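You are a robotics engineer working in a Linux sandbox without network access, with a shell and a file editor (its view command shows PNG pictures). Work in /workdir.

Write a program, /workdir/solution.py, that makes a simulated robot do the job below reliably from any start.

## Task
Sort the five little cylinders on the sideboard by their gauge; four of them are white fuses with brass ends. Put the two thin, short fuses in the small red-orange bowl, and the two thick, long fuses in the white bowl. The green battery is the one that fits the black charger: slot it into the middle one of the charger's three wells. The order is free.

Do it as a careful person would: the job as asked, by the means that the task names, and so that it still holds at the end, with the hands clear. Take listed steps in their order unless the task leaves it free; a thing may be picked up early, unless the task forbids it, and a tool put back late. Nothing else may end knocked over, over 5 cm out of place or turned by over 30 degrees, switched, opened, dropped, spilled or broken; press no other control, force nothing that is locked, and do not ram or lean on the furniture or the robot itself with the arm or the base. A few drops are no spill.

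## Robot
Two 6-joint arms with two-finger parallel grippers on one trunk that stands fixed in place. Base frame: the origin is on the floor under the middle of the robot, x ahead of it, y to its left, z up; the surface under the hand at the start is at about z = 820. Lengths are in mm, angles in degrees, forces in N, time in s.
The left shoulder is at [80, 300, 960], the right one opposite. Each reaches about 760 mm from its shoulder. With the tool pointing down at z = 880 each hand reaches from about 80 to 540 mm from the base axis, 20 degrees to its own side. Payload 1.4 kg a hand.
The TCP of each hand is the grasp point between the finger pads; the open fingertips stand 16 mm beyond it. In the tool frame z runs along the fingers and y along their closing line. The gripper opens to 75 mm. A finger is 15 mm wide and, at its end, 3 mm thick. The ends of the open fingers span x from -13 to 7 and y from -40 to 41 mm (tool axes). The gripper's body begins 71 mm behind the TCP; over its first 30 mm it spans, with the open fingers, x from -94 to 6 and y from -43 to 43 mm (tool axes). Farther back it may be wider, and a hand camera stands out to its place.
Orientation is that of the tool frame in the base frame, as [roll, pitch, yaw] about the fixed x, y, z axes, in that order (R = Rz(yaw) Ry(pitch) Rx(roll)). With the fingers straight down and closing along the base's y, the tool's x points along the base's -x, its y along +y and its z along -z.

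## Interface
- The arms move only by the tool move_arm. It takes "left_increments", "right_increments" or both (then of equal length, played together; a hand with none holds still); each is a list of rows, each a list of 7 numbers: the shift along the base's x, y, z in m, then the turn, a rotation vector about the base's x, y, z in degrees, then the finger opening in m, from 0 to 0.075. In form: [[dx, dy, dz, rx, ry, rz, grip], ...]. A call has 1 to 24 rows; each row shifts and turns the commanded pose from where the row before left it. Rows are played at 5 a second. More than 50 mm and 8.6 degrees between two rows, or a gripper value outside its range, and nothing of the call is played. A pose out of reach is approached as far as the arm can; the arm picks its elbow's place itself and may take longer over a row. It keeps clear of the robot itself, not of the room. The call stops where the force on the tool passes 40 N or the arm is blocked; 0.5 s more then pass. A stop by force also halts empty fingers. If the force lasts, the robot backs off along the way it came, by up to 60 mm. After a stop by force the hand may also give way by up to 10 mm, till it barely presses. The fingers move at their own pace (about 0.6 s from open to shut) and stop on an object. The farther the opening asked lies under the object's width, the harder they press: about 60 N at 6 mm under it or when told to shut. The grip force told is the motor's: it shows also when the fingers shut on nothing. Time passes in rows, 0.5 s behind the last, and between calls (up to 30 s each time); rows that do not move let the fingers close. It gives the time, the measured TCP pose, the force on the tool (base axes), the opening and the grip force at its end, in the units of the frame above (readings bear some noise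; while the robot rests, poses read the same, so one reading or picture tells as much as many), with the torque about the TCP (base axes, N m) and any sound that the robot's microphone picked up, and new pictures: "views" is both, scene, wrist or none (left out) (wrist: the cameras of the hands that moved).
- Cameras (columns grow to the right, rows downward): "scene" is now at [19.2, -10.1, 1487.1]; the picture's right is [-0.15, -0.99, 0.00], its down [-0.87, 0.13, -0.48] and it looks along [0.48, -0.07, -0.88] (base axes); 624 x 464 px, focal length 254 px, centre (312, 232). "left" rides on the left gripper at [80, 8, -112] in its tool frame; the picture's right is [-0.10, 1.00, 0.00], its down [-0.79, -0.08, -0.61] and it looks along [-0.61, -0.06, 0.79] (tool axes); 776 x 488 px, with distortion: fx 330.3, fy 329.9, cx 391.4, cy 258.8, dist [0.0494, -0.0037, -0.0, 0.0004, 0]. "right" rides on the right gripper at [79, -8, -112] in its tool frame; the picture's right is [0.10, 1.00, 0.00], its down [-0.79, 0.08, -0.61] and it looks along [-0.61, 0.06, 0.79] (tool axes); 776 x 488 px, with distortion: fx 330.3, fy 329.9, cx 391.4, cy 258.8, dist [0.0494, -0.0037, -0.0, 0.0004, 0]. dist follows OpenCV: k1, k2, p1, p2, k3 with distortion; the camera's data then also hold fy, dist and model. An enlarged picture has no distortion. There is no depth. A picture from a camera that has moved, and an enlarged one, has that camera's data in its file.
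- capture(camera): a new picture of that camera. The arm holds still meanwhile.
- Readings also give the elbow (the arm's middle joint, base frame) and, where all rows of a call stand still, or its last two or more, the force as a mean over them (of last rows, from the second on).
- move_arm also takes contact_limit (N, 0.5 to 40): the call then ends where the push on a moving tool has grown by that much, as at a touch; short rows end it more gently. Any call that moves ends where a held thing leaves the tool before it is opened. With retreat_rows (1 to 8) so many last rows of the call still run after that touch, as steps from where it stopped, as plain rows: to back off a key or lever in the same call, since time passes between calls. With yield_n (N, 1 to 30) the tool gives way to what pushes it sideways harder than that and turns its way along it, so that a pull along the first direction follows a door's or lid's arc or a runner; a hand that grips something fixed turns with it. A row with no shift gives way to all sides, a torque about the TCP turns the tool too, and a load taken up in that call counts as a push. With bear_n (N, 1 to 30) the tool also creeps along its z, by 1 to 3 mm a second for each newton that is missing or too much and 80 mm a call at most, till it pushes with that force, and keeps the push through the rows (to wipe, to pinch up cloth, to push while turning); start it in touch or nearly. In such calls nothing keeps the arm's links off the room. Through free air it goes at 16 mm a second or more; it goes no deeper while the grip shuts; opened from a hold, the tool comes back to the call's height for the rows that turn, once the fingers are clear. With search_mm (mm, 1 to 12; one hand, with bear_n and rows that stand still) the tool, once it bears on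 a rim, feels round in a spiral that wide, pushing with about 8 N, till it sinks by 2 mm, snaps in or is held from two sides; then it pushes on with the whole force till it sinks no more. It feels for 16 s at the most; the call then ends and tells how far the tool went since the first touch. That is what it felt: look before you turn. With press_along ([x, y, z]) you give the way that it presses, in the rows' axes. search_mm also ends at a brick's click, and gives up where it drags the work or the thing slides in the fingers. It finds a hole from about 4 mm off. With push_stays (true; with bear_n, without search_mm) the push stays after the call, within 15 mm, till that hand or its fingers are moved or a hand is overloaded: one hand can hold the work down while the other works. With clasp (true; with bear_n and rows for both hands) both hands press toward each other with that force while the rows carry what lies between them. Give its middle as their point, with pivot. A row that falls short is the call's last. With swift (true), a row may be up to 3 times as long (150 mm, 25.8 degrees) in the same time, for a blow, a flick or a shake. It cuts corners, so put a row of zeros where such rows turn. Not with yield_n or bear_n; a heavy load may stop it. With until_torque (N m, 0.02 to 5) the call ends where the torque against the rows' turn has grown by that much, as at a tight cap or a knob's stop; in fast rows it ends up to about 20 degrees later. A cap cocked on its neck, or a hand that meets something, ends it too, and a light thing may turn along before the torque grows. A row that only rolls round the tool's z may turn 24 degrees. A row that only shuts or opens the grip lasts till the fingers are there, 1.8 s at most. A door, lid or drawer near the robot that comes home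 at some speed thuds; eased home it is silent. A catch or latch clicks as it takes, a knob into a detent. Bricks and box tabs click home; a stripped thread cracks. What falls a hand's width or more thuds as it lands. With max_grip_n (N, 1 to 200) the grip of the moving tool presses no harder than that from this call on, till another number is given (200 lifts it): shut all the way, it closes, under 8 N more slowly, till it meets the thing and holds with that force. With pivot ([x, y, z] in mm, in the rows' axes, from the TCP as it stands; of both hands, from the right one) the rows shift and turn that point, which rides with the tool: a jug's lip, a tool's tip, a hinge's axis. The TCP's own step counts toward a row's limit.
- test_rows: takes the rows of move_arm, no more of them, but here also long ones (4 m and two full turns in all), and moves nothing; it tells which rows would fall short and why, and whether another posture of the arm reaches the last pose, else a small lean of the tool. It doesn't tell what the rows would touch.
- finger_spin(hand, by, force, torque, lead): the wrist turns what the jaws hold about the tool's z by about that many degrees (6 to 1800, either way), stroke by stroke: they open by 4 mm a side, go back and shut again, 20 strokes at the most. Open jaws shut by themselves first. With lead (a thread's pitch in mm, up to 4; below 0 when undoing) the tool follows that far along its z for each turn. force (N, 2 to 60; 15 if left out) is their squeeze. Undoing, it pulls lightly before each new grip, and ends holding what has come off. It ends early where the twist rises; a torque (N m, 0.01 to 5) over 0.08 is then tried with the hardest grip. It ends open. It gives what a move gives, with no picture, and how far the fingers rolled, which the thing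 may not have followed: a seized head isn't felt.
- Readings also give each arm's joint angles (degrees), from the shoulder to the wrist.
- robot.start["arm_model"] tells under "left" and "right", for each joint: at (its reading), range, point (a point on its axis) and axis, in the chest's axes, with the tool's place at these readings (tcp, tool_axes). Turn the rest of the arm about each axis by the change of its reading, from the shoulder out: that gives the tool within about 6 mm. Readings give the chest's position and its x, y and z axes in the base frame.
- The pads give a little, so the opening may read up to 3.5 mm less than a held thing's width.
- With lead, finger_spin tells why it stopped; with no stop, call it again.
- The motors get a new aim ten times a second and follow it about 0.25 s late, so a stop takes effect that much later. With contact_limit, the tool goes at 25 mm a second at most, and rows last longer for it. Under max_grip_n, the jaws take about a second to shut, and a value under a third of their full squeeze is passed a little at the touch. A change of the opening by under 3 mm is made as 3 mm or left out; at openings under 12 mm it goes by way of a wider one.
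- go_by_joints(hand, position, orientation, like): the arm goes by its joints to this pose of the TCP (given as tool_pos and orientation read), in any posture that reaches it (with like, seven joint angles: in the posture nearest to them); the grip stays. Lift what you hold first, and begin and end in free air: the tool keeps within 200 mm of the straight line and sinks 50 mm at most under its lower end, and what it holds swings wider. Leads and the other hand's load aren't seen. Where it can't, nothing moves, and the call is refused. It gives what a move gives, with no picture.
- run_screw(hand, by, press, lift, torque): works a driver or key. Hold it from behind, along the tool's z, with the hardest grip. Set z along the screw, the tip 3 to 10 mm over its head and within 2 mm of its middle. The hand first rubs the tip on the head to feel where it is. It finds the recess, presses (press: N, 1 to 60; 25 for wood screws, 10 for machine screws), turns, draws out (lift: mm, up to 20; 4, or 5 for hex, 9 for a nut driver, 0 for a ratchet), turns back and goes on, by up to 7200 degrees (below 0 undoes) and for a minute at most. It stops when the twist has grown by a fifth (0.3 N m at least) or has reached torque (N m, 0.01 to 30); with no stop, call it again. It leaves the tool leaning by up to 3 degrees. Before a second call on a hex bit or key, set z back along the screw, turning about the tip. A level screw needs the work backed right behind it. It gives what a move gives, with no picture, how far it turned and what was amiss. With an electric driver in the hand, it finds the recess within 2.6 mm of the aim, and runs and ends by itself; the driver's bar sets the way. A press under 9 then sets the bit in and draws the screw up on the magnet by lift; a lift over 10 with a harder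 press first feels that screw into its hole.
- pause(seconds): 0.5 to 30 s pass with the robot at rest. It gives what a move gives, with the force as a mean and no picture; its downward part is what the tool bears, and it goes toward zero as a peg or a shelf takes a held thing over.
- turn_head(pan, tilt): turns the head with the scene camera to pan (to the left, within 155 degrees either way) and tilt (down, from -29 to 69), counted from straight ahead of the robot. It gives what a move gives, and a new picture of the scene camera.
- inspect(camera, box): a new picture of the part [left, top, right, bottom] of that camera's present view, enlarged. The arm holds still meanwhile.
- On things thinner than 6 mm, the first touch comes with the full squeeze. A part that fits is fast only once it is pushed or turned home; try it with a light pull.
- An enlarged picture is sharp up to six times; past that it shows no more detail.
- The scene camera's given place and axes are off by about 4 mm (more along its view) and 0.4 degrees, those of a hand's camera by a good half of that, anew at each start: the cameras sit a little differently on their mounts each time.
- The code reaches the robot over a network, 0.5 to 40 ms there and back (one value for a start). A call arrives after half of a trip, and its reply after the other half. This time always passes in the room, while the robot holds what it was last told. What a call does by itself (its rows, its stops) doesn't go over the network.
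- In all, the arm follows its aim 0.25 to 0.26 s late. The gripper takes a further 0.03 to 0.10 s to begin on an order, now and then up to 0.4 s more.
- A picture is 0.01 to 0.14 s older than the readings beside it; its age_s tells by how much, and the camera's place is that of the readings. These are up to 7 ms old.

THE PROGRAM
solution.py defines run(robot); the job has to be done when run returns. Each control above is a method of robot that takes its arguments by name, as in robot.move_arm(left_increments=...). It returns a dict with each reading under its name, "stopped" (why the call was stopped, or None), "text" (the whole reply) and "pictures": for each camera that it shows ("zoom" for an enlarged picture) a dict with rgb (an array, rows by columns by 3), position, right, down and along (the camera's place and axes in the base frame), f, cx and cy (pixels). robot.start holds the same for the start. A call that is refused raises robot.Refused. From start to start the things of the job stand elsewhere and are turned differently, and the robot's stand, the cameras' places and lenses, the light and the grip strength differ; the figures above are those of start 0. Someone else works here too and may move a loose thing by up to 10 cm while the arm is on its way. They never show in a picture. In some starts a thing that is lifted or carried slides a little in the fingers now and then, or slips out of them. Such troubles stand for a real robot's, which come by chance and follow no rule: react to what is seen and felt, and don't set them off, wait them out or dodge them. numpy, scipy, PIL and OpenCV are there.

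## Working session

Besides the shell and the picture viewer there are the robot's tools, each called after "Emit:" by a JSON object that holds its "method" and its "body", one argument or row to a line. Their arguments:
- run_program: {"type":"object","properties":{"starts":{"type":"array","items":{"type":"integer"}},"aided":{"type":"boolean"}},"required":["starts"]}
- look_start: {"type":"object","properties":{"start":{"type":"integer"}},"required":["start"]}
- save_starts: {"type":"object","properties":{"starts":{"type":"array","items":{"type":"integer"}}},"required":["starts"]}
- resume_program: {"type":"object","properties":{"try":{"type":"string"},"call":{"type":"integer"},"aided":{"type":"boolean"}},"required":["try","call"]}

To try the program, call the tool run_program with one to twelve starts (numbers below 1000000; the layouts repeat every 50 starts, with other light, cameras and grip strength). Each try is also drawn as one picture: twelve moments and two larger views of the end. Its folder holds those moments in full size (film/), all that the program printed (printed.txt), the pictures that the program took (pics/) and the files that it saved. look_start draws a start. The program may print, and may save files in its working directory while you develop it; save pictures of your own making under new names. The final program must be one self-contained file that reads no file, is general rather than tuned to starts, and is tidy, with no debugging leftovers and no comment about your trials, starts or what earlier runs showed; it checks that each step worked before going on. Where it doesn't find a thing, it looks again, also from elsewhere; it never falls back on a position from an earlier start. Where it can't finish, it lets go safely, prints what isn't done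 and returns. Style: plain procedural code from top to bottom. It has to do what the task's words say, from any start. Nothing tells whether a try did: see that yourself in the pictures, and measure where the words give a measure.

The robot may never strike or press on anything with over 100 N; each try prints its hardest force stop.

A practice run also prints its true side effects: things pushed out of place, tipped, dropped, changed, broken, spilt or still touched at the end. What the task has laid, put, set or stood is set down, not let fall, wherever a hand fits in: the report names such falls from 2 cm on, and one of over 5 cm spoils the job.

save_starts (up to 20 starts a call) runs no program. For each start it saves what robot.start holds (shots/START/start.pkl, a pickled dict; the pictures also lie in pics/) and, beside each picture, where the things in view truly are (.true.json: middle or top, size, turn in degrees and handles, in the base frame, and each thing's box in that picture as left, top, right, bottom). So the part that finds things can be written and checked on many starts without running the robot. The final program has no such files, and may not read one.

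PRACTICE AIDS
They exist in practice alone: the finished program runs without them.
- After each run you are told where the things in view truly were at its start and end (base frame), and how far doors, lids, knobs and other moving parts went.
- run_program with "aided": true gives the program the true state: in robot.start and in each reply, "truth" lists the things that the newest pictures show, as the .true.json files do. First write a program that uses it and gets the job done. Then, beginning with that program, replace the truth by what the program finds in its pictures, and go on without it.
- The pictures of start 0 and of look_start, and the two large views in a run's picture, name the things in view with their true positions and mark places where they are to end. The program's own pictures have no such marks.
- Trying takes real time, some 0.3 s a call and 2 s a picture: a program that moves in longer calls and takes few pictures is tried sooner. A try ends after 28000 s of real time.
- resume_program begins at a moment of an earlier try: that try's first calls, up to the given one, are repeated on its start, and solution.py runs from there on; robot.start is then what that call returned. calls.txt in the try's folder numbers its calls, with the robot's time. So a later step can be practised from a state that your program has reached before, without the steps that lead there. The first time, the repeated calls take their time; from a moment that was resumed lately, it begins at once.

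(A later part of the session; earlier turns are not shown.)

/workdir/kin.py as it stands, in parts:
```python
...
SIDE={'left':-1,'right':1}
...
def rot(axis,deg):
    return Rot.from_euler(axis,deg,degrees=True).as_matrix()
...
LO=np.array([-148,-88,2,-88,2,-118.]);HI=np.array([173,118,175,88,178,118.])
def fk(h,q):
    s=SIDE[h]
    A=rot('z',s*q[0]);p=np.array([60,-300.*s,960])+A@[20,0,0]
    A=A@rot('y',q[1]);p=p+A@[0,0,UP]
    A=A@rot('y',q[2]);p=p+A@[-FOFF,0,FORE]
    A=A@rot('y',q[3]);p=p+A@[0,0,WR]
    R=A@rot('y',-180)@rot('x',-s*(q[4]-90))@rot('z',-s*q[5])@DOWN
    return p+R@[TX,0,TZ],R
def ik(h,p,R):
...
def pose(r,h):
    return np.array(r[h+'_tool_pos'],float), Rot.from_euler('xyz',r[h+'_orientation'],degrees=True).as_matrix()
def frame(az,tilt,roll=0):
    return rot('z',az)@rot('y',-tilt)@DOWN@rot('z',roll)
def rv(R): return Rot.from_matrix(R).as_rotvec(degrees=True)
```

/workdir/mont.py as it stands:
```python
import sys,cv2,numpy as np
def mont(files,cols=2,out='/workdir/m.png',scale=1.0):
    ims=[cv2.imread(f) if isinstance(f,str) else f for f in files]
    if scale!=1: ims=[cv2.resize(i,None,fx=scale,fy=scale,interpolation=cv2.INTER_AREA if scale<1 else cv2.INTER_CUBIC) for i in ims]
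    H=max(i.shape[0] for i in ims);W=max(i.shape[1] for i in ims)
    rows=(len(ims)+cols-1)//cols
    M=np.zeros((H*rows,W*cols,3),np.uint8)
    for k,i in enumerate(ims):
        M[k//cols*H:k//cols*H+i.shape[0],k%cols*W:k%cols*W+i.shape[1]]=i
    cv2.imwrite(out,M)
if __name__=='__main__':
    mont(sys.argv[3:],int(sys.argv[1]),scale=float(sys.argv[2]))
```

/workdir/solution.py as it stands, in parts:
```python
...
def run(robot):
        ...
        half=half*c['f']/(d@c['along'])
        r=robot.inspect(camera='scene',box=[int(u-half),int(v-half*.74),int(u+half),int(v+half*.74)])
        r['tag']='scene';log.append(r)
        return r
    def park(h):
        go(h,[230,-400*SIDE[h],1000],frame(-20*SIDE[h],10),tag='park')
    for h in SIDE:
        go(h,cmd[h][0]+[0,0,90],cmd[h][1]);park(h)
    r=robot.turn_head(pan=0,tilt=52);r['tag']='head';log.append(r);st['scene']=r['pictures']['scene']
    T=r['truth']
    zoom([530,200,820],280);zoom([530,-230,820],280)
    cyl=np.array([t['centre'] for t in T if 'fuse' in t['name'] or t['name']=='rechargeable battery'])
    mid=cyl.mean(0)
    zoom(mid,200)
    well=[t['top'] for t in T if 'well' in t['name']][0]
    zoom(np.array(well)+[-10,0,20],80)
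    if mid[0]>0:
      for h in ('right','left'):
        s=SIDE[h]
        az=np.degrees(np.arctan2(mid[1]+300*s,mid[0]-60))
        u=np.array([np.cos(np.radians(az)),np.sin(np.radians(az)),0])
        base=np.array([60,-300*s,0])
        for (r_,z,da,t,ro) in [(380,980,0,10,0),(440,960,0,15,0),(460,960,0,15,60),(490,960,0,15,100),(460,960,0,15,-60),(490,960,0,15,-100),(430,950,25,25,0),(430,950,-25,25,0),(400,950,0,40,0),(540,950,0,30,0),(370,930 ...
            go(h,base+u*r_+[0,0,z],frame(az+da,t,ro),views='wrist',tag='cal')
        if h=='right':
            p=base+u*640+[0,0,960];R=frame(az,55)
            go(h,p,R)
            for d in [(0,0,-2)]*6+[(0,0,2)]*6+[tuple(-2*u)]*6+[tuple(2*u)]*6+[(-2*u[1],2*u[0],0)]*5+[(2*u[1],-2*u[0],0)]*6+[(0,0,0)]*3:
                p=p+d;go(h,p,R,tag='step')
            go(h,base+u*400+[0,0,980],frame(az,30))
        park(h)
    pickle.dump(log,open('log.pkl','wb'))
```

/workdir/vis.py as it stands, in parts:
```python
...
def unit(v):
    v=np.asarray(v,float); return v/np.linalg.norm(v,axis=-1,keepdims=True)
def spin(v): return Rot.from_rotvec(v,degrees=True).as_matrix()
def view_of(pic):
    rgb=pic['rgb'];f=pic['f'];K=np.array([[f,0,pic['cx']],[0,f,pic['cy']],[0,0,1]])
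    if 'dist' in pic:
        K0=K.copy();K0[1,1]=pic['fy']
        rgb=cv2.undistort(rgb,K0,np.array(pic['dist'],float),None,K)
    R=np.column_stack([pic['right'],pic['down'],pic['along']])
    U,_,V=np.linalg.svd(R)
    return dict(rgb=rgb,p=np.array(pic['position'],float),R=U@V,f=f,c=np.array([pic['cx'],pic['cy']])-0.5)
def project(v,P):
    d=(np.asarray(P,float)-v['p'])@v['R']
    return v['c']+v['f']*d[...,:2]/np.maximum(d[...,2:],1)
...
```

```bash
cd /workdir; cat > t3.py <<'E'
import pickle
from vis import *
from kin import *
from scipy.optimize import least_squares
np.set_printoptions(precision=1,suppress=True,linewidth=200)
D=pickle.load(open('cal.pkl','rb'))
for mode in ('joints+cam','joints+cam+base','joints+cam+sag'):
  print(mode)
  for (s,h),L in D.items():
    L=[l for l in L if l[4]>120 and l[5]<1.0]
    def res(y,show=False):
        out=[]
        for q,p,R,x,n,med,cp,cR in L:
            q=ik(h,p,R)
            dq=y[:6].copy()
            if 'sag' in mode:
                a=np.radians(np.cumsum(q[1:4]))
                t5=np.sin(a[2]);t4=np.sin(a[1]-0.24)+0.3*t5;t2=np.sin(a[0])+0.6*t4
                dq[1:4]+=y[12:15]*[t2,t4,t5]
            P,Q=fk(h,q+dq)
            if 'base' in mode: P=P+y[12:15]
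            c=R.T@(cp-p)+y[6:9];Cr=spin(y[9:12])@R.T@cR
            D_=spin(x[3:]);tp=p+D_@(cp-p)+x[:3];tR=D_@cR
            er=rv(Q@Cr@tR.T)
            ep=P+Q@c-tp+np.cross(np.radians(er),p+[0,0,-100]-cp)
            out.append(np.r_[ep,er*3])
        out=np.array(out)
        if show: return out
        return np.r_[out.ravel(),y[:6]/5,y[6:9]/2,y[9:12]/.3,y[12:]/8]
    r=least_squares(res,np.zeros(15));o=res(r.x,True)
    print(s,h[0],len(L),'dq',r.x[:6],'cam',r.x[6:12],'x',r.x[12:],'rms',np.sqrt((o[:,:3]**2).mean(0)),np.round(np.sqrt((o[:,3:]**2).mean(0))/3,2)*10)
E
python3 t3.py
```

```text
joints+cam
0 r 10 dq [-2.   2.2 -2.   2.9 -2.1  1.1] cam [ 0.7 -0.1 -3.7 -0.  -0.   0. ] x [0. 0. 0.] rms [1.3 1.  1.9] [2.9 3.5 2.5]
0 l 11 dq [ 0.6  0.6 -0.2 -0.1  0.4 -2.1] cam [-2.4 -0.3 -4.5  0.2  0.4  0. ] x [0. 0. 0.] rms [1.  0.7 1.2] [2.  2.2 2.6]
1 r 11 dq [-0.3  1.6 -1.8  2.1  0.5 -1.5] cam [-0.9 -1.4 -2.2  0.1  0.2  0.1] x [0. 0. 0.] rms [1.2 1.  2.2] [3.3 4.7 2.4]
1 l 11 dq [ 0.5 -0.3  0.7 -1.3  0.6 -1.2] cam [ 0.6 -0.2 -2.6  0.2  0.1  0. ] x [0. 0. 0.] rms [0.5 0.7 1.5] [1.7 2.4 1.7]
8 r 10 dq [ 0.5 -0.4  0.6 -1.1  0.2 -0.6] cam [-2.9  0.1  0.9  0.3  0.   0. ] x [0. 0. 0.] rms [0.5 0.6 1. ] [1.7 2.3 1.9]
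8 l 11 dq [ 0.5  1.2 -1.4  1.3  2.2  2.2] cam [ 0.2 -0.4 -3.3  0.1  0.6  0. ] x [0. 0. 0.] rms [0.9 0.7 0.9] [1.3 1.9 1.3]
11 r 10 dq [0.3 0.3 0.2 0.7 1.7 0.1] cam [-0.3 -0.3 -5.3  0.1  0.7  0. ] x [0. 0. 0.] rms [0.7 1.  1.2] [2.8 3.7 3.8]
11 l 10 dq [ 1.3 -1.1  1.4 -1.7  2.1  2.9] cam [-0.1  1.6 -6.8  0.   0.3 -0.1] x [0. 0. 0.] rms [0.8 0.8 3. ] [2.2 2.9 1. ]
joints+cam+base
0 r 10 dq [-0.9  0.2  0.9  2.2 -1.9  2.1] cam [ 0.3  0.1 -0.3  0.1 -0.1  0. ] x [11.7 -3.7  3.7] rms [0.6 0.7 0.9] [2.2 2.4 2.2]
0 l 11 dq [-0.   0.7  1.2 -1.6  0.3 -2.6] cam [-1.8 -0.2 -0.9  0.3  0.3  0. ] x [-3.8 -2.9 10.5] rms [0.6 0.5 1.1] [1.7 2.1 2.7]
1 r 11 dq [ 0.2 -0.2  0.7  1.9  0.6 -1. ] cam [-0.5 -1.3 -0.6  0.2 -0.   0.1] x [10.8  1.1  1.2] rms [0.6 0.6 0.6] [2.5 3.2 2.4]
1 l 11 dq [ 0.3  0.2  1.  -2.1  0.5 -1.4] cam [ 1.  -0.1 -0.6  0.2  0.1  0. ] x [-3.3  0.2  6.4] rms [0.3 0.6 1.3] [1.8 2.2 1.7]
8 r 10 dq [ 0.2  0.2  0.1 -1.2  0.1 -0.9] cam [-2.6  0.   0.7  0.3  0.   0. ] x [-3.6  0.7  0.9] rms [0.5 0.6 0.8] [1.7 1.9 1.9]
8 l 11 dq [0.5 0.6 0.3 0.5 2.2 2.2] cam [ 0.6 -0.4 -0.8  0.1  0.5  0. ] x [ 2.8 -1.7  6.1] rms [0.5 0.5 0.7] [0.9 1.9 1.4]
11 r 10 dq [ 0.7 -0.8  2.6 -0.4  1.8  0.5] cam [-0.3 -0.3 -1.8  0.1  0.6  0. ] x [5.3 0.6 7. ] rms [0.6 0.7 0.9] [2.4 4.  3.7]
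11 l 10 dq [ 1.3  0.9  1.1 -3.7  2.1  2.9] cam [ 1.2  1.6 -3.1  0.   0.4 -0.1] x [-8.3  6.1 15. ] rms [0.5 0.7 1.4] [1.5 2.3 1. ]
joints+cam+sag
0 r 10 dq [-2.   3.3 -5.6  3.5 -2.1  1.1] cam [ 0.9 -0.1 -2.1 -0.  -0.2  0. ] x [-0.8  2.7  0.1] rms [1.  1.  0.9] [3.6 3.2 2.6]
0 l 11 dq [ 0.6 -0.2  1.7 -0.3  0.4 -2.1] cam [-2.3 -0.3 -2.4  0.2  0.4  0. ] x [ 0.5 -1.9  1.3] rms [1.  0.6 1.1] [2.  2.4 2.6]
1 r 11 dq [-0.3  3.6 -6.2  2.8  0.5 -1.5] cam [-0.5 -1.5 -2.8  0.1  0.1  0.1] x [-1.3  3.3 -0.8] rms [1.  1.  0.7] [3.5 4.7 2.4]
1 l 11 dq [ 0.5 -1.4  2.5 -1.5  0.6 -1.2] cam [ 0.5 -0.2 -0.9  0.2  0.1  0. ] x [ 0.7 -1.5  1. ] rms [0.5 0.6 1.3] [1.7 1.9 1.6]
8 r 10 dq [ 0.5 -1.1  0.2 -1.3  0.2 -0.6] cam [-2.9  0.1  0.8  0.3  0.1  0. ] x [ 0.6  0.6 -0.1] rms [0.4 0.6 0.7] [2.  1.7 1.8]
8 l 11 dq [ 0.5  1.6 -2.1  1.5  2.2  2.2] cam [ 0.4 -0.4 -2.3  0.1  0.5  0. ] x [-0.3  0.4  0.4] rms [0.9 0.7 0.7] [1.2 1.8 1.4]
11 r 10 dq [ 0.3  0.1 -4.6  1.1  1.7  0.1] cam [-0.3 -0.3 -3.8  0.1  0.7  0. ] x [ 0.1  4.1 -0.1] rms [0.5 1.  0.8] [3.  4.2 3.8]
11 l 10 dq [ 1.3 -4.8  3.  -2.2  2.1  2.9] cam [ 0.4  1.6 -2.3  0.   0.4 -0.1] x [ 2.7 -1.4  2.9] rms [0.8 0.7 1. ] [2.2 3.3 1. ]
```

```bash
cd /workdir; cat > exp3.py <<'E'
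import pickle
def run(robot):
    np.set_printoptions(precision=1,suppress=True,linewidth=200)
    log=[];st={}
    out=open('out.txt','w')
    cmd={h:pose(robot.start,h) for h in SIDE}
    def go(h,p,R,g=0.075,views='none',tag='',step=30,**k):
        p=np.array(p,float);p0,R0=cmd[h]
        v=rv(R@R0.T)
        n=int(max(np.linalg.norm(p-p0)/step,np.linalg.norm(v)/7))+1
        for i in range(1,n+1):
            q=ik(h,p0+(p-p0)*i/n,Rot.from_rotvec(v*i/n,degrees=True).as_matrix()@R0)
            if q is None or (q<LO+2).any() or (q>HI-2).any():
                print('skip',h,p,q,file=out);return None
        rows=[list((p-p0)/n/1000)+list(v/n)+[g]]*n
        while rows:
            r=robot.move_arm(**{h+'_increments':rows[:24]},views=views if len(rows)<=24 else 'none',**k);rows=rows[24:]
        cmd[h]=(p,R)
        pp,RR=pose(r,h)
        print(h,tag,p,'err',pp-p,'F',r[h+'_force'],r['stopped'],r[h+'_gripper_width'],r[h+'_finger_force'],r['t'],'OOR' if 'out of reach' in r['text'] else '',file=out)
        if r['stopped']: print([l for l in r['text'].split('\n') if not l.startswith(('left_','right_','chest','head'))],file=out)
        r['cmd']=(p,R);r['hand']=h;r['tag']=tag;st['r']=r
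        log.append(r);return r
    def zoom(p,half):
        c=st['scene'];d=np.array(p)-c['position']
        u=c['cx']+c['f']*d@c['right']/(d@c['along']);v=c['cy']+c['f']*d@c['down']/(d@c['along'])
        half=half*c['f']/(d@c['along'])
        r=robot.inspect(camera='scene',box=[int(u-half),int(v-half*.74),int(u+half),int(v+half*.74)])
        r['tag']='scene';r['pose']=pose(st['r'],'right');r['w']=st['r']['right_gripper_width'];log.append(r)
        return r
    def park(h):
        go(h,[230,-400*SIDE[h],1000],frame(-20*SIDE[h],10),tag='park')
    for h in SIDE:
        go(h,cmd[h][0]+[0,0,90],cmd[h][1]);park(h)
    r=robot.turn_head(pan=0,tilt=32);r['tag']='head';log.append(r);st['scene']=r['pictures']['scene']
    h='right'
    go(h,[450,-100,1100],frame(30,60))
    p=np.array([430,60,1280.])
    # tool z along +y, tool y along the view
    R=frame(90,90)@rot('z',-30)
    for g in (0.075,0.02):
        if go(h,p,R,g) : go(h,p,R,g);zoom(p+R@[0,0,-70],170)
    R=frame(90,90)@rot('z',60)
    for g in (0.075,0.02):
        if go(h,p,R,g) : go(h,p,R,g);zoom(p+R@[0,0,-70],170)
    go(h,[450,-100,1100],frame(30,60))
    R=frame(35,10)
    go(h,[440,0,900],R,0.03)
    go(h,[440,0,855],R,0.03)
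    go(h,[440,0,820],R,0.03,step=3,contact_limit=5,tag='touch')
    cmd[h]=pose(st['r'],h)
    go(h,*cmd[h],0.03,tag='still');go(h,cmd[h][0]+[0,0,20],cmd[h][1],0.03,tag='up')
    go(h,[440,0,820],R,0.03,step=2,contact_limit=2,tag='touch')
    cmd[h]=pose(st['r'],h)
    go(h,*cmd[h],0.03,tag='still');go(h,cmd[h][0]+[0,0,30],cmd[h][1],0.03,tag='up')
    go(h,[440,0,900],R,0.075,views='wrist')
    r=robot.inspect(camera='right',box=[250,130,540,310]);r['tag']='tips';log.append(r)
    go(h,[440,0,900],R,0.035);go(h,[440,0,900],R,0.035,views='wrist')
    pickle.dump(log,open('log.pkl','wb'))
E
cat kin.py exp3.py > solution.py
```

```text
(no output)
```

Emit:
{"method": "run_program", "body": {
  "starts": [0]
}}

```text
start 0: the program ran to its end; ended at 37 s after 31 calls; force stops 0; side effects: none; picture: runs/006_start0/film.png
truly, at the start (base frame, mm): 30 A cartridge fuse middle [430.0, -138.0, 827.0], turned 7.0 degrees; salsa bowl middle [451.0, -296.0, 842.0], turned -140.0 degrees; 30 A cartridge fuse middle [478.0, -65.0, 827.0], turned -3.0 degrees; 60 A cartridge fuse middle [515.0, -171.0, 830.0], turned -75.0 degrees; soup bowl middle [473.0, 263.0, 852.0], turned 18.0 degrees; 60 A cartridge fuse middle [492.0, 106.0, 830.0], turned -92.0 degrees; rechargeable battery middle [535.0, -95.0, 845.0], turned -120.0 degrees; charger well 2 top [650.0, 20.0, 832.0], turned -90.0 degrees; key card middle [490.0, 530.0, 821.0], turned 102.0 degrees; games drawer middle [546.0, -90.0, 713.0], slid to 0.0 (shut 0.0, open 312.0); router middle [730.0, -280.0, 905.0], turned -90.0 degrees; sideboard top drawer middle [537.0, 417.0, 652.0], slid to 0.0 (shut 0.0, open 312.0); charger switch middle [612.0, 0.0, 863.0], slid to 0.0 (shut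 0.0, open 14.0); safe door middle [520.0, -640.0, 942.0], turned to 0.0 degrees (shut 0.0, open 100.0); mosquito vaporiser middle [680.0, 240.0, 835.0], turned -90.0 degrees; bedding drawer middle [545.0, -607.0, 713.0], slid to 0.0 (shut 0.0, open 312.0)
truly, at the end (base frame, mm): 30 A cartridge fuse middle [430.0, -138.0, 827.0], turned 7.0 degrees; 30 A cartridge fuse middle [478.0, -65.0, 827.0], turned -3.0 degrees; 60 A cartridge fuse middle [515.0, -171.0, 830.0], turned -75.0 degrees; soup bowl middle [473.0, 263.0, 852.0], turned 18.0 degrees; 60 A cartridge fuse middle [492.0, 106.0, 830.0], turned -92.0 degrees; rechargeable battery middle [535.0, -95.0, 845.0], turned -120.0 degrees; charger well 2 top [650.0, 20.0, 832.0], turned -90.0 degrees; charger switch middle [612.0, 0.0, 863.0], slid to 0.0 (shut 0.0, open 14.0); battery charger middle [640.0, 20.0, 838.0], turned -90.0 degrees; games drawer middle [546.0, -90.0, 713.0], slid to 0.0 (shut 0.0, open 312.0); key card middle [490.0, 530.0, 821.0], turned 102.0 degrees; mosquito vaporiser middle [680.0, 240.0, 835.0], turned -90.0 degrees; battery charger cord middle [788.0, 42.0, 864.0]; router cord middle [805.0, -131.0, 869.0]; router middle [730.0, -280.0, 905.0], turned -90.0 degrees; battery charger plug middle [837.0, 50.0, 1000.0], turned -90.0 degrees
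truly, parts that move: games drawer slides from 0 (shut) to 312 (open) mm: 0 at the start, 0 to 0 on the way, 0 at the end; sideboard top drawer slides from 0 (shut) to 312 (open) mm: 0 at the start, 0 to 0 on the way, 0 at the end; charger switch slides from 0 (shut) to 14 (open) mm: 0 at the start, 0 to 0 on the way, 0 at the end; safe door turns from 0 (shut) to 100 (open) degrees: 0 at the start, 0 to 0 on the way, 0 at the end; bedding drawer slides from 0 (shut) to 312 (open) mm: 0 at the start, 0 to 0 on the way, 0 at the end; safe key 1 slides from 0 (shut) to 2 (open) mm: -0 at the start, -0 to -0 on the way, -0 at the end; safe key 4 slides from 0 (shut) to 2 (open) mm: -0 at the start, -0 to -0 on the way, -0 at the end; safe key 7 slides from 0 (shut) to 2 (open) mm: -0 at the start, -0 to -0 on the way, -0 at the end
```

```bash
cd /workdir; cat runs/006_start0/out.txt; cat > t4.py <<'E'
import pickle
from vis import *
from kin import *
from mont import mont
log=pickle.load(open('runs/006_start0/log.pkl','rb'));ims=[]
for r in log:
    if r['tag']=='scene':
        v=view_of(r['pictures']['zoom']);p,R=r['pose'];im=(255*(v['rgb'][...,::-1]/255.)**0.6).astype(np.uint8).copy()
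        ax=0 if abs(R[:,1]@unit(p-v['p']))>0.7 else 1
        for a in range(-100,101,20):
            for z in range(-200,21,20):
                t=np.zeros(3);t[ax]=a;t[2]=z;q=project(v,p+R@t)
                cv2.circle(im,(int(q[0]+.5),int(q[1]+.5)),2 if a==0 or z==0 else 1,(0,0,255) if a>=0 else (0,200,0),-1)
        ims.append(im)
mont(ims,2,scale=1.4)
E
python3 t4.py
```

```text
left  [306.  302.6 975.3] err [-2.2  0.  -3.4] F [-0.6, -0.1, -2.7] None 75.0 0.0 1.4 
left park [ 230.  400. 1000.] err [1.  1.2 0.2] F [2.9, -0.4, 0.5] None 75.0 0.1 2.9 
right  [ 398.9 -297.9  974.5] err [-1.4  0.2 -5.8] F [-4.8, -0.5, -3.9] None 75.0 0.1 4.2 
right park [ 230. -400. 1000.] err [ 1.6 -2.3  1.3] F [4.9, -0.1, 2.7] None 75.0 0.1 6.1 
right  [ 450. -100. 1100.] err [-0.7 -3.  -2.2] F [-5.3, -2.9, -4.5] None 75.0 0.1 10.6 
right  [ 430.   60. 1280.] err [-1.3 -2.7  1.1] F [-5.8, -4.0, -6.8] None 75.0 0.1 13.5 
right  [ 430.   60. 1280.] err [-1.3 -2.7  1.3] F [-4.4, -1.9, -5.0] None 75.0 0.0 14.2 
right  [ 430.   60. 1280.] err [-1.6 -2.7  1.1] F [-1.3, -0.4, -1.5] None 19.8 0.0 15.3 
right  [ 430.   60. 1280.] err [-1.6 -2.7  1.1] F [-2.5, -1.5, -1.7] None 19.8 0.1 16.0 
right  [ 430.   60. 1280.] err [-2.   0.9  2.1] F [-4.3, -1.5, -2.5] None 74.7 0.1 19.2 
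right  [ 430.   60. 1280.] err [-2.   0.9  2.2] F [-2.0, 0.0, -0.6] None 74.7 0.0 19.9 
right  [ 430.   60. 1280.] err [-0.4  1.6 -1.6] F [0.1, 0.4, -0.6] None 19.5 0.1 21.0 
right  [ 430.   60. 1280.] err [-0.4  1.6 -1.6] F [-1.4, 0.6, -0.4] None 19.5 0.0 21.7 
right  [ 450. -100. 1100.] err [-0.6  0.9 -3.2] F [4.7, 1.4, 0.6] None 74.4 0.1 24.4 
right  [440.   0. 900.] err [ 0.5 -0.4  3.9] F [-11.5, -8.9, -2.9] None 30.1 0.0 26.6 
right  [440.   0. 855.] err [-2.4 -1.3 -2.7] F [5.3, 4.3, 1.0] None 30.1 0.1 27.6 
right touch [440.   0. 820.] err [ 0.2  0.4 20.7] F [3.1, 3.0, 0.0] stopped in row 8 (right hand): the force on the tool changed by as much as was asked; the commanded pose now lies on the row's line, as far along as the tool got 30.1 0.0 29.6 
['t: 29.6', "right joints allow a turn about the tool's z of: [110.0, -120.0]", "stopped in row 8 (right hand): the force on the tool changed by as much as was asked; the commanded pose now lies on the row's line, as far along as the tool got"]
right still [440.2   0.4 840.7] err [-0.2  0.3  0.1] F [6.5, 4.0, 0.7] None 30.1 0.1 30.3 
right up [440.2   0.4 860.7] err [-1.7 -0.9 -3.9] F [3.6, 2.3, -1.3] None 30.1 0.0 31.0 
right touch [440.   0. 820.] err [-1.1 -0.9 36.5] F [-3.8, -3.6, -1.4] stopped in row 2 (right hand): the force on the tool changed by as much as was asked; the commanded pose now lies on the row's line, as far along as the tool got 30.1 0.1 31.9 
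['t: 31.9', "right joints allow a turn about the tool's z of: [110.0, -120.0]", "stopped in row 2 (right hand): the force on the tool changed by as much as was asked; the commanded pose now lies on the row's line, as far along as the tool got"]
right still [438.9  -0.9 856.5] err [ 0.4  0.2 -1.8] F [-6.3, -5.3, -1.5] None 30.1 0.0 32.6 
right up [438.9  -0.9 886.5] err [1.6 1.6 3.1] F [-10.5, -9.0, -2.4] None 30.1 0.1 33.8 
right  [440.   0. 900.] err [2.4 1.4 6.3] F [-4.7, -4.8, -1.6] None 75.0 0.2 35.0 
right  [440.   0. 900.] err [2.2 1.7 6.3] F [-3.9, -3.1, -0.5] None 35.0 0.0 35.9 
right  [440.   0. 900.] err [2.2 1.7 6.3] F [-4.5, -3.6, -1.4] None 35.0 0.1 36.6 
```

View /workdir/m.png

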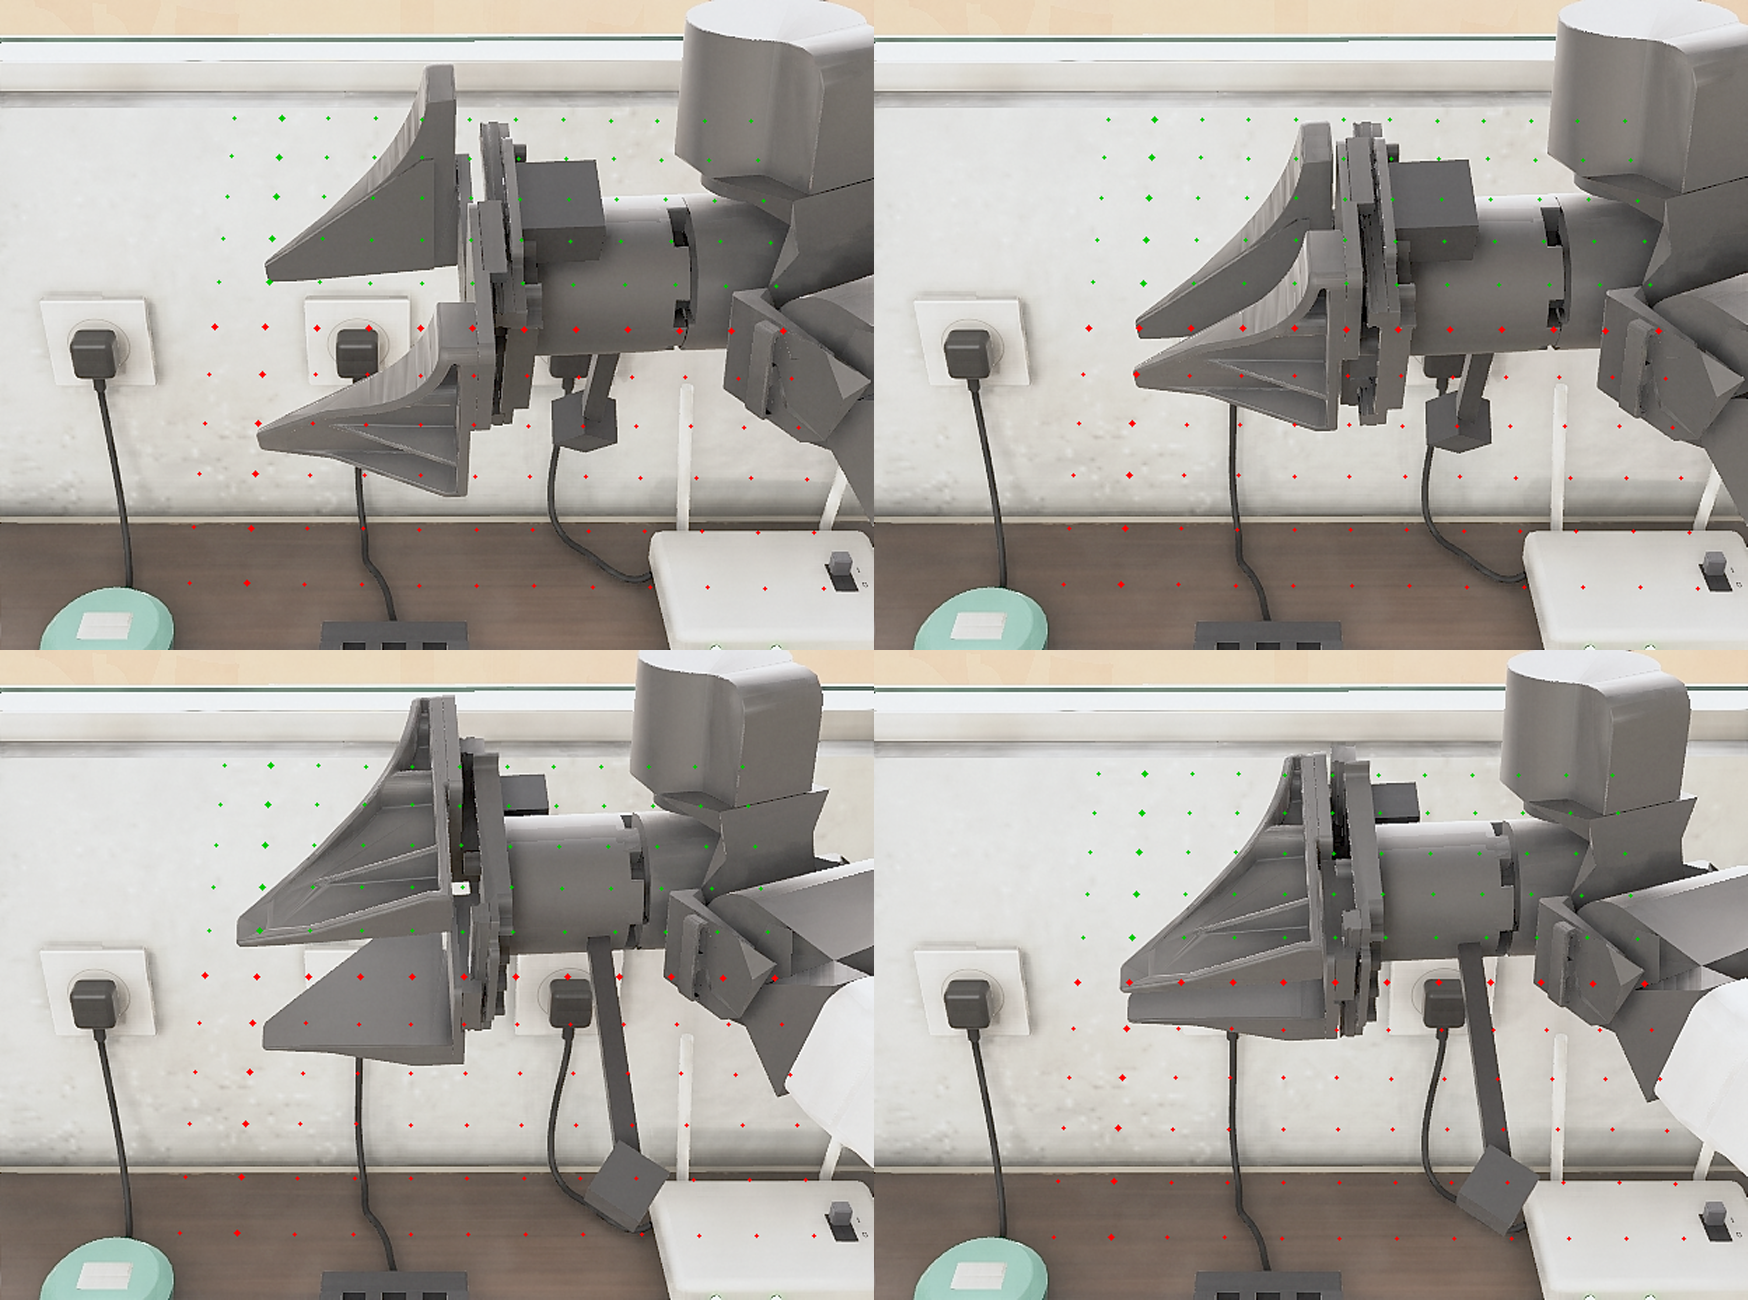

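```bash
cd /workdir; python3 - <<'E'
s=open('exp3.py').read()
i=s.index("    r=robot.turn_head")
s=s[:i]+'''    r=robot.turn_head(pan=0,tilt=52);r['tag']='head';log.append(r);st['scene']=r['pictures']['scene']
    T={t['name']:np.array(t.get('centre',t.get('top'))) for t in r['truth']}
    def wz(h,p,half,tag):
        c=st['r']['pictures'][h];d=np.array(p)-c['position']
        u=c['cx']+c['f']*d@c['right']/(d@c['along']);v=c['cy']+c['f']*d@c['down']/(d@c['along'])
        half=half*c['f']/(d@c['along'])
        box=np.clip([u-half,v-half*.63,u+half,v+half*.63],0,[776,488,776,488])
        r=robot.inspect(camera=h,box=[int(b) for b in box]);r['tag']=tag;r['hand']=h;r['pose']=pose(st['r'],h);log.append(r)
    W=T['charger well 2'];B=T['rechargeable battery']
    zoom(T['soup bowl'],110);zoom(T['salsa bowl'],110);zoom(W+[-10,0,20],90)
    h='left'
    go(h,[300,263,900],frame(-8,55),views='wrist');wz(h,T['soup bowl'],120,'side')
    go(h,[350,200,1000],frame(-8,35))
    go(h,[545,160,990],frame(-30,35),views='wrist');wz(h,W+[-10,0,20],100,'charger')
    go(h,[610,45,935],frame(-26,50),views='wrist');wz(h,W+[-10,0,20],80,'charger')
    go(h,[540,106,930],frame(-20,25),views='wrist');wz(h,[492,106,830],70,'fuse')
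    park(h)
    h='right'
    go(h,[300,-296,890],frame(0,55),views='wrist');wz(h,T['salsa bowl'],100,'side')
    go(h,[350,-200,1000],frame(10,35))
    go(h,[480,-65,930],frame(20,15,60),views='wrist');wz(h,[478,-65,827],60,'fuse')
    go(h,[610,-5,935],frame(28,50),views='wrist');wz(h,W+[-10,0,20],80,'charger')
    go(h,[640,0,935],frame(28,55))
    for j,n,d in ((0,10,0.1),(4,12,0.15),(3,16,0.2),(2,14,0.2),(1,12,0.2)):
        line=[]
        for sg in (1,-1):
            for i in range(n):
                q=ik(h,*cmd[h]);q[j]+=sg*d*(-1 if j in (1,3) else 1)
                p,R=fk(h,q);p0,R0=cmd[h]
                r=robot.move_arm(right_increments=[list((p-p0)/1000)+list(rv(R@R0.T))+[0.075]]);cmd[h]=(p,R)
                line.append(ik(h,*pose(r,h)))
        line=np.array(line)
        print('JOINT',j,d,np.round(line[:,j]-line[0,j],2).tolist(),'others',np.round(np.ptp(line,axis=0),2).tolist(),file=out)
    R=frame(23,50);E=np.array([1,6,2.])
    go(h,B+E+[0,0,90],R,0.04);go(h,B+E+[0,0,50],R,0.04,views='wrist');go(h,B+E+[0,0,10],R,0.04,step=8,views='wrist')
    go(h,B+E+[0,0,10],R,0.0);go(h,B+E+[0,0,70],R,0,views='wrist');wz(h,B+E+[0,0,55],60,'held')
    R=frame(23,50)
    go(h,[450,0,930],frame(38,30),0)
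    R=frame(38,5,90)@rot('y',-15)
    go(h,[450,0,930],R,0);go(h,[450,0,875],R,0,step=8);go(h,[450,0,875],R,0.04);go(h,[450,0,930],R,0.075,views='wrist')
    T={t['name']:np.array(t.get('centre',t.get('top'))) for t in st['r']['truth']};B=T['rechargeable battery']
    wz(h,B,50,'lying')
    park(h);zoom(B,60)
    pickle.dump(log,open('log.pkl','wb'))
'''
open('exp4.py','w').write(s)
E
cat kin.py exp4.py > solution.py
```

```text
(no output)
```

Emit:
{"method": "run_program", "body": {
  "starts": [0],
  "aided": true
}}

```text
start 0: the program ran to its end; ended at 136 s after 168 calls; force stops 0; side effects: none; picture: runs/007_start0/film.png
truly, at the start (base frame, mm): 30 A cartridge fuse middle [430.0, -138.0, 827.0], turned 7.0 degrees; salsa bowl middle [451.0, -296.0, 842.0], turned -140.0 degrees; 30 A cartridge fuse middle [478.0, -65.0, 827.0], turned -3.0 degrees; 60 A cartridge fuse middle [515.0, -171.0, 830.0], turned -75.0 degrees; soup bowl middle [473.0, 263.0, 852.0], turned 18.0 degrees; 60 A cartridge fuse middle [492.0, 106.0, 830.0], turned -92.0 degrees; rechargeable battery middle [535.0, -95.0, 845.0], turned -120.0 degrees; charger well 2 top [650.0, 20.0, 832.0], turned -90.0 degrees; key card middle [490.0, 530.0, 821.0], turned 102.0 degrees; games drawer middle [546.0, -90.0, 713.0], slid to 0.0 (shut 0.0, open 312.0); router middle [730.0, -280.0, 905.0], turned -90.0 degrees; sideboard top drawer middle [537.0, 417.0, 652.0], slid to 0.0 (shut 0.0, open 312.0); charger switch middle [612.0, 0.0, 863.0], slid to 0.0 (shut 0.0, open 14.0); safe door middle [520.0, -640.0, 942.0], turned to 0.0 degrees (shut 0.0, open 100.0); mosquito vaporiser middle [680.0, 240.0, 835.0], turned -90.0 degrees; bedding drawer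 middle [545.0, -607.0, 713.0], slid to 0.0 (shut 0.0, open 312.0)
truly, at the end (base frame, mm): 30 A cartridge fuse middle [430.0, -138.0, 827.0], turned 7.0 degrees; salsa bowl middle [484.0, -349.0, 842.0], turned -141.0 degrees; 30 A cartridge fuse middle [478.0, -65.0, 827.0], turned -3.0 degrees; 60 A cartridge fuse middle [515.0, -171.0, 830.0], turned -75.0 degrees; soup bowl middle [473.0, 263.0, 852.0], turned 18.0 degrees; 60 A cartridge fuse middle [492.0, 106.0, 830.0], turned -92.0 degrees; rechargeable battery middle [535.0, -95.0, 845.0], turned -120.0 degrees; charger well 2 top [650.0, 20.0, 832.0], turned -90.0 degrees; key card middle [490.0, 530.0, 821.0], turned 102.0 degrees; games drawer middle [546.0, -90.0, 713.0], slid to 0.0 (shut 0.0, open 312.0); torch switch middle [656.0, 488.0, 866.0], slid to 0.0 (shut 0.0, open 14.0)
truly, parts that move: games drawer slides from 0 (shut) to 312 (open) mm: 0 at the start, 0 to 0 on the way, 0 at the end; sideboard top drawer slides from 0 (shut) to 312 (open) mm: 0 at the start, 0 to 0 on the way, 0 at the end; charger switch slides from 0 (shut) to 14 (open) mm: 0 at the start, 0 to 0 on the way, 0 at the end; safe door turns from 0 (shut) to 100 (open) degrees: 0 at the start, 0 to 0 on the way, 0 at the end; bedding drawer slides from 0 (shut) to 312 (open) mm: 0 at the start, 0 to 0 on the way, 0 at the end; safe key 1 slides from 0 (shut) to 2 (open) mm: -0 at the start, -0 to -0 on the way, -0 at the end; safe key 4 slides from 0 (shut) to 2 (open) mm: -0 at the start, -0 to -0 on the way, -0 at the end; safe key 7 slides from 0 (shut) to 2 (open) mm: -0 at the start, -0 to -0 on the way, -0 at the end
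```

```bash
cd /workdir; grep -A30 JOINT runs/007_start0/out.txt | cut -c1-330; grep skip runs/007_start0/out.txt; python3 mont.py 3 0.8 runs/007_start0/pics/*zoom.png
```

```text
JOINT 0 0.1 [0.0, -0.06, 0.14, 0.14, 0.2, 0.36, 0.45, 0.5, 0.69, 0.77, 0.72, 0.68, 0.61, 0.54, 0.51, 0.32, 0.22, 0.07, -0.11, -0.17] others [0.94, 0.61, 2.29, 0.51, 0.19, 0.42]
JOINT 4 0.15 [0.0, -0.0, -0.01, 0.04, -0.02, 0.01, 0.01, 0.02, 0.01, 0.44, 0.52, 0.53, 0.53, 0.52, 0.48, 0.42, 0.48, 0.4, 0.4, 0.22, 0.22, 0.22, 0.03, 0.03] others [0.31, 0.66, 2.16, 0.43, 0.55, 0.58]
JOINT 3 0.2 [0.0, 0.15, -0.09, 0.06, -0.08, 0.04, 0.13, 0.04, -0.16, 0.06, -0.1, -0.09, -0.41, -0.3, -0.33, -0.08, 0.07, -0.09, -0.2, -0.08, 0.14, -0.17, 0.26, 0.08, 0.16, 0.21, 0.17, 0.35, 0.13, 0.13, 0.26, 0.2] others [0.23, 1.04, 3.43, 0.76, 0.78, 0.29]
JOINT 2 0.2 [0.0, -0.55, -0.07, 0.55, 0.96, 1.5, 2.78, 3.78, 3.87, 4.45, 4.31, 4.97, 5.53, 5.95, 4.86, 4.39, 4.75, 3.78, 3.09, 3.87, 3.1, 0.91, 0.88, 0.11, 0.04, -0.46, -1.72, -1.07] others [0.19, 1.08, 7.67, 1.38, 0.53, 0.16]
JOINT 1 0.2 [0.0, 0.18, 0.18, 0.07, 0.72, 0.64, 0.15, -0.09, 0.2, -0.03, -0.52, -0.75, -0.53, -0.47, -0.93, -0.88, -0.67, -0.09, 0.08, 0.06, -0.02, 0.45, 0.46, 0.17] others [0.3, 1.65, 5.01, 0.51, 0.57, 0.16]
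right  [536. -89. 937.] err [-151.9 -101.    41.4] F [7.6, 0.4, 3.1] None 40.0 0.1 121.1 
right  [536. -89. 897.] err [-151.4 -100.8   45.2] F [2.2, -0.4, 2.3] None 40.0 0.1 122.0 
right  [536. -89. 857.] err [-151.2 -100.6   49.3] F [-0.4, -0.2, 1.6] None 40.0 0.0 123.7 
right  [536. -89. 857.] err [-151.2 -100.7   49.2] F [-0.7, 0.6, 1.9] None 0.0 45.7 124.8 
right  [536. -89. 917.] err [-153.9 -100.9   39.1] F [-3.4, -1.1, -4.1] None 0.0 45.7 126.0 
right  [450.   0. 930.] err [-139.  -114.4   42.9] F [-3.6, -1.0, -1.9] None 0.0 46.2 127.6 OOR
right  [450.   0. 930.] err [-138.8 -118.5   39.3] F [3.0, 0.7, 1.0] None 0.0 45.8 130.3 OOR
right  [450.   0. 875.] err [-137.1 -119.4   42.3] F [0.0, 0.9, 1.9] None 0.0 45.8 132.2 
right  [450.   0. 875.] err [-137.1 -119.2   42.2] F [0.0, 0.6, 1.1] None 40.0 0.0 133.3 
right  [450.   0. 930.] err [-139.9 -120.3   35.5] F [-1.1, 0.7, -3.1] None 75.0 0.1 134.2 
right park [ 230. -400. 1000.] err [ 21.6 169.8 -10.7] F [1.1, -0.3, 0.3] None 75.0 0.1 135.8 OOR
```

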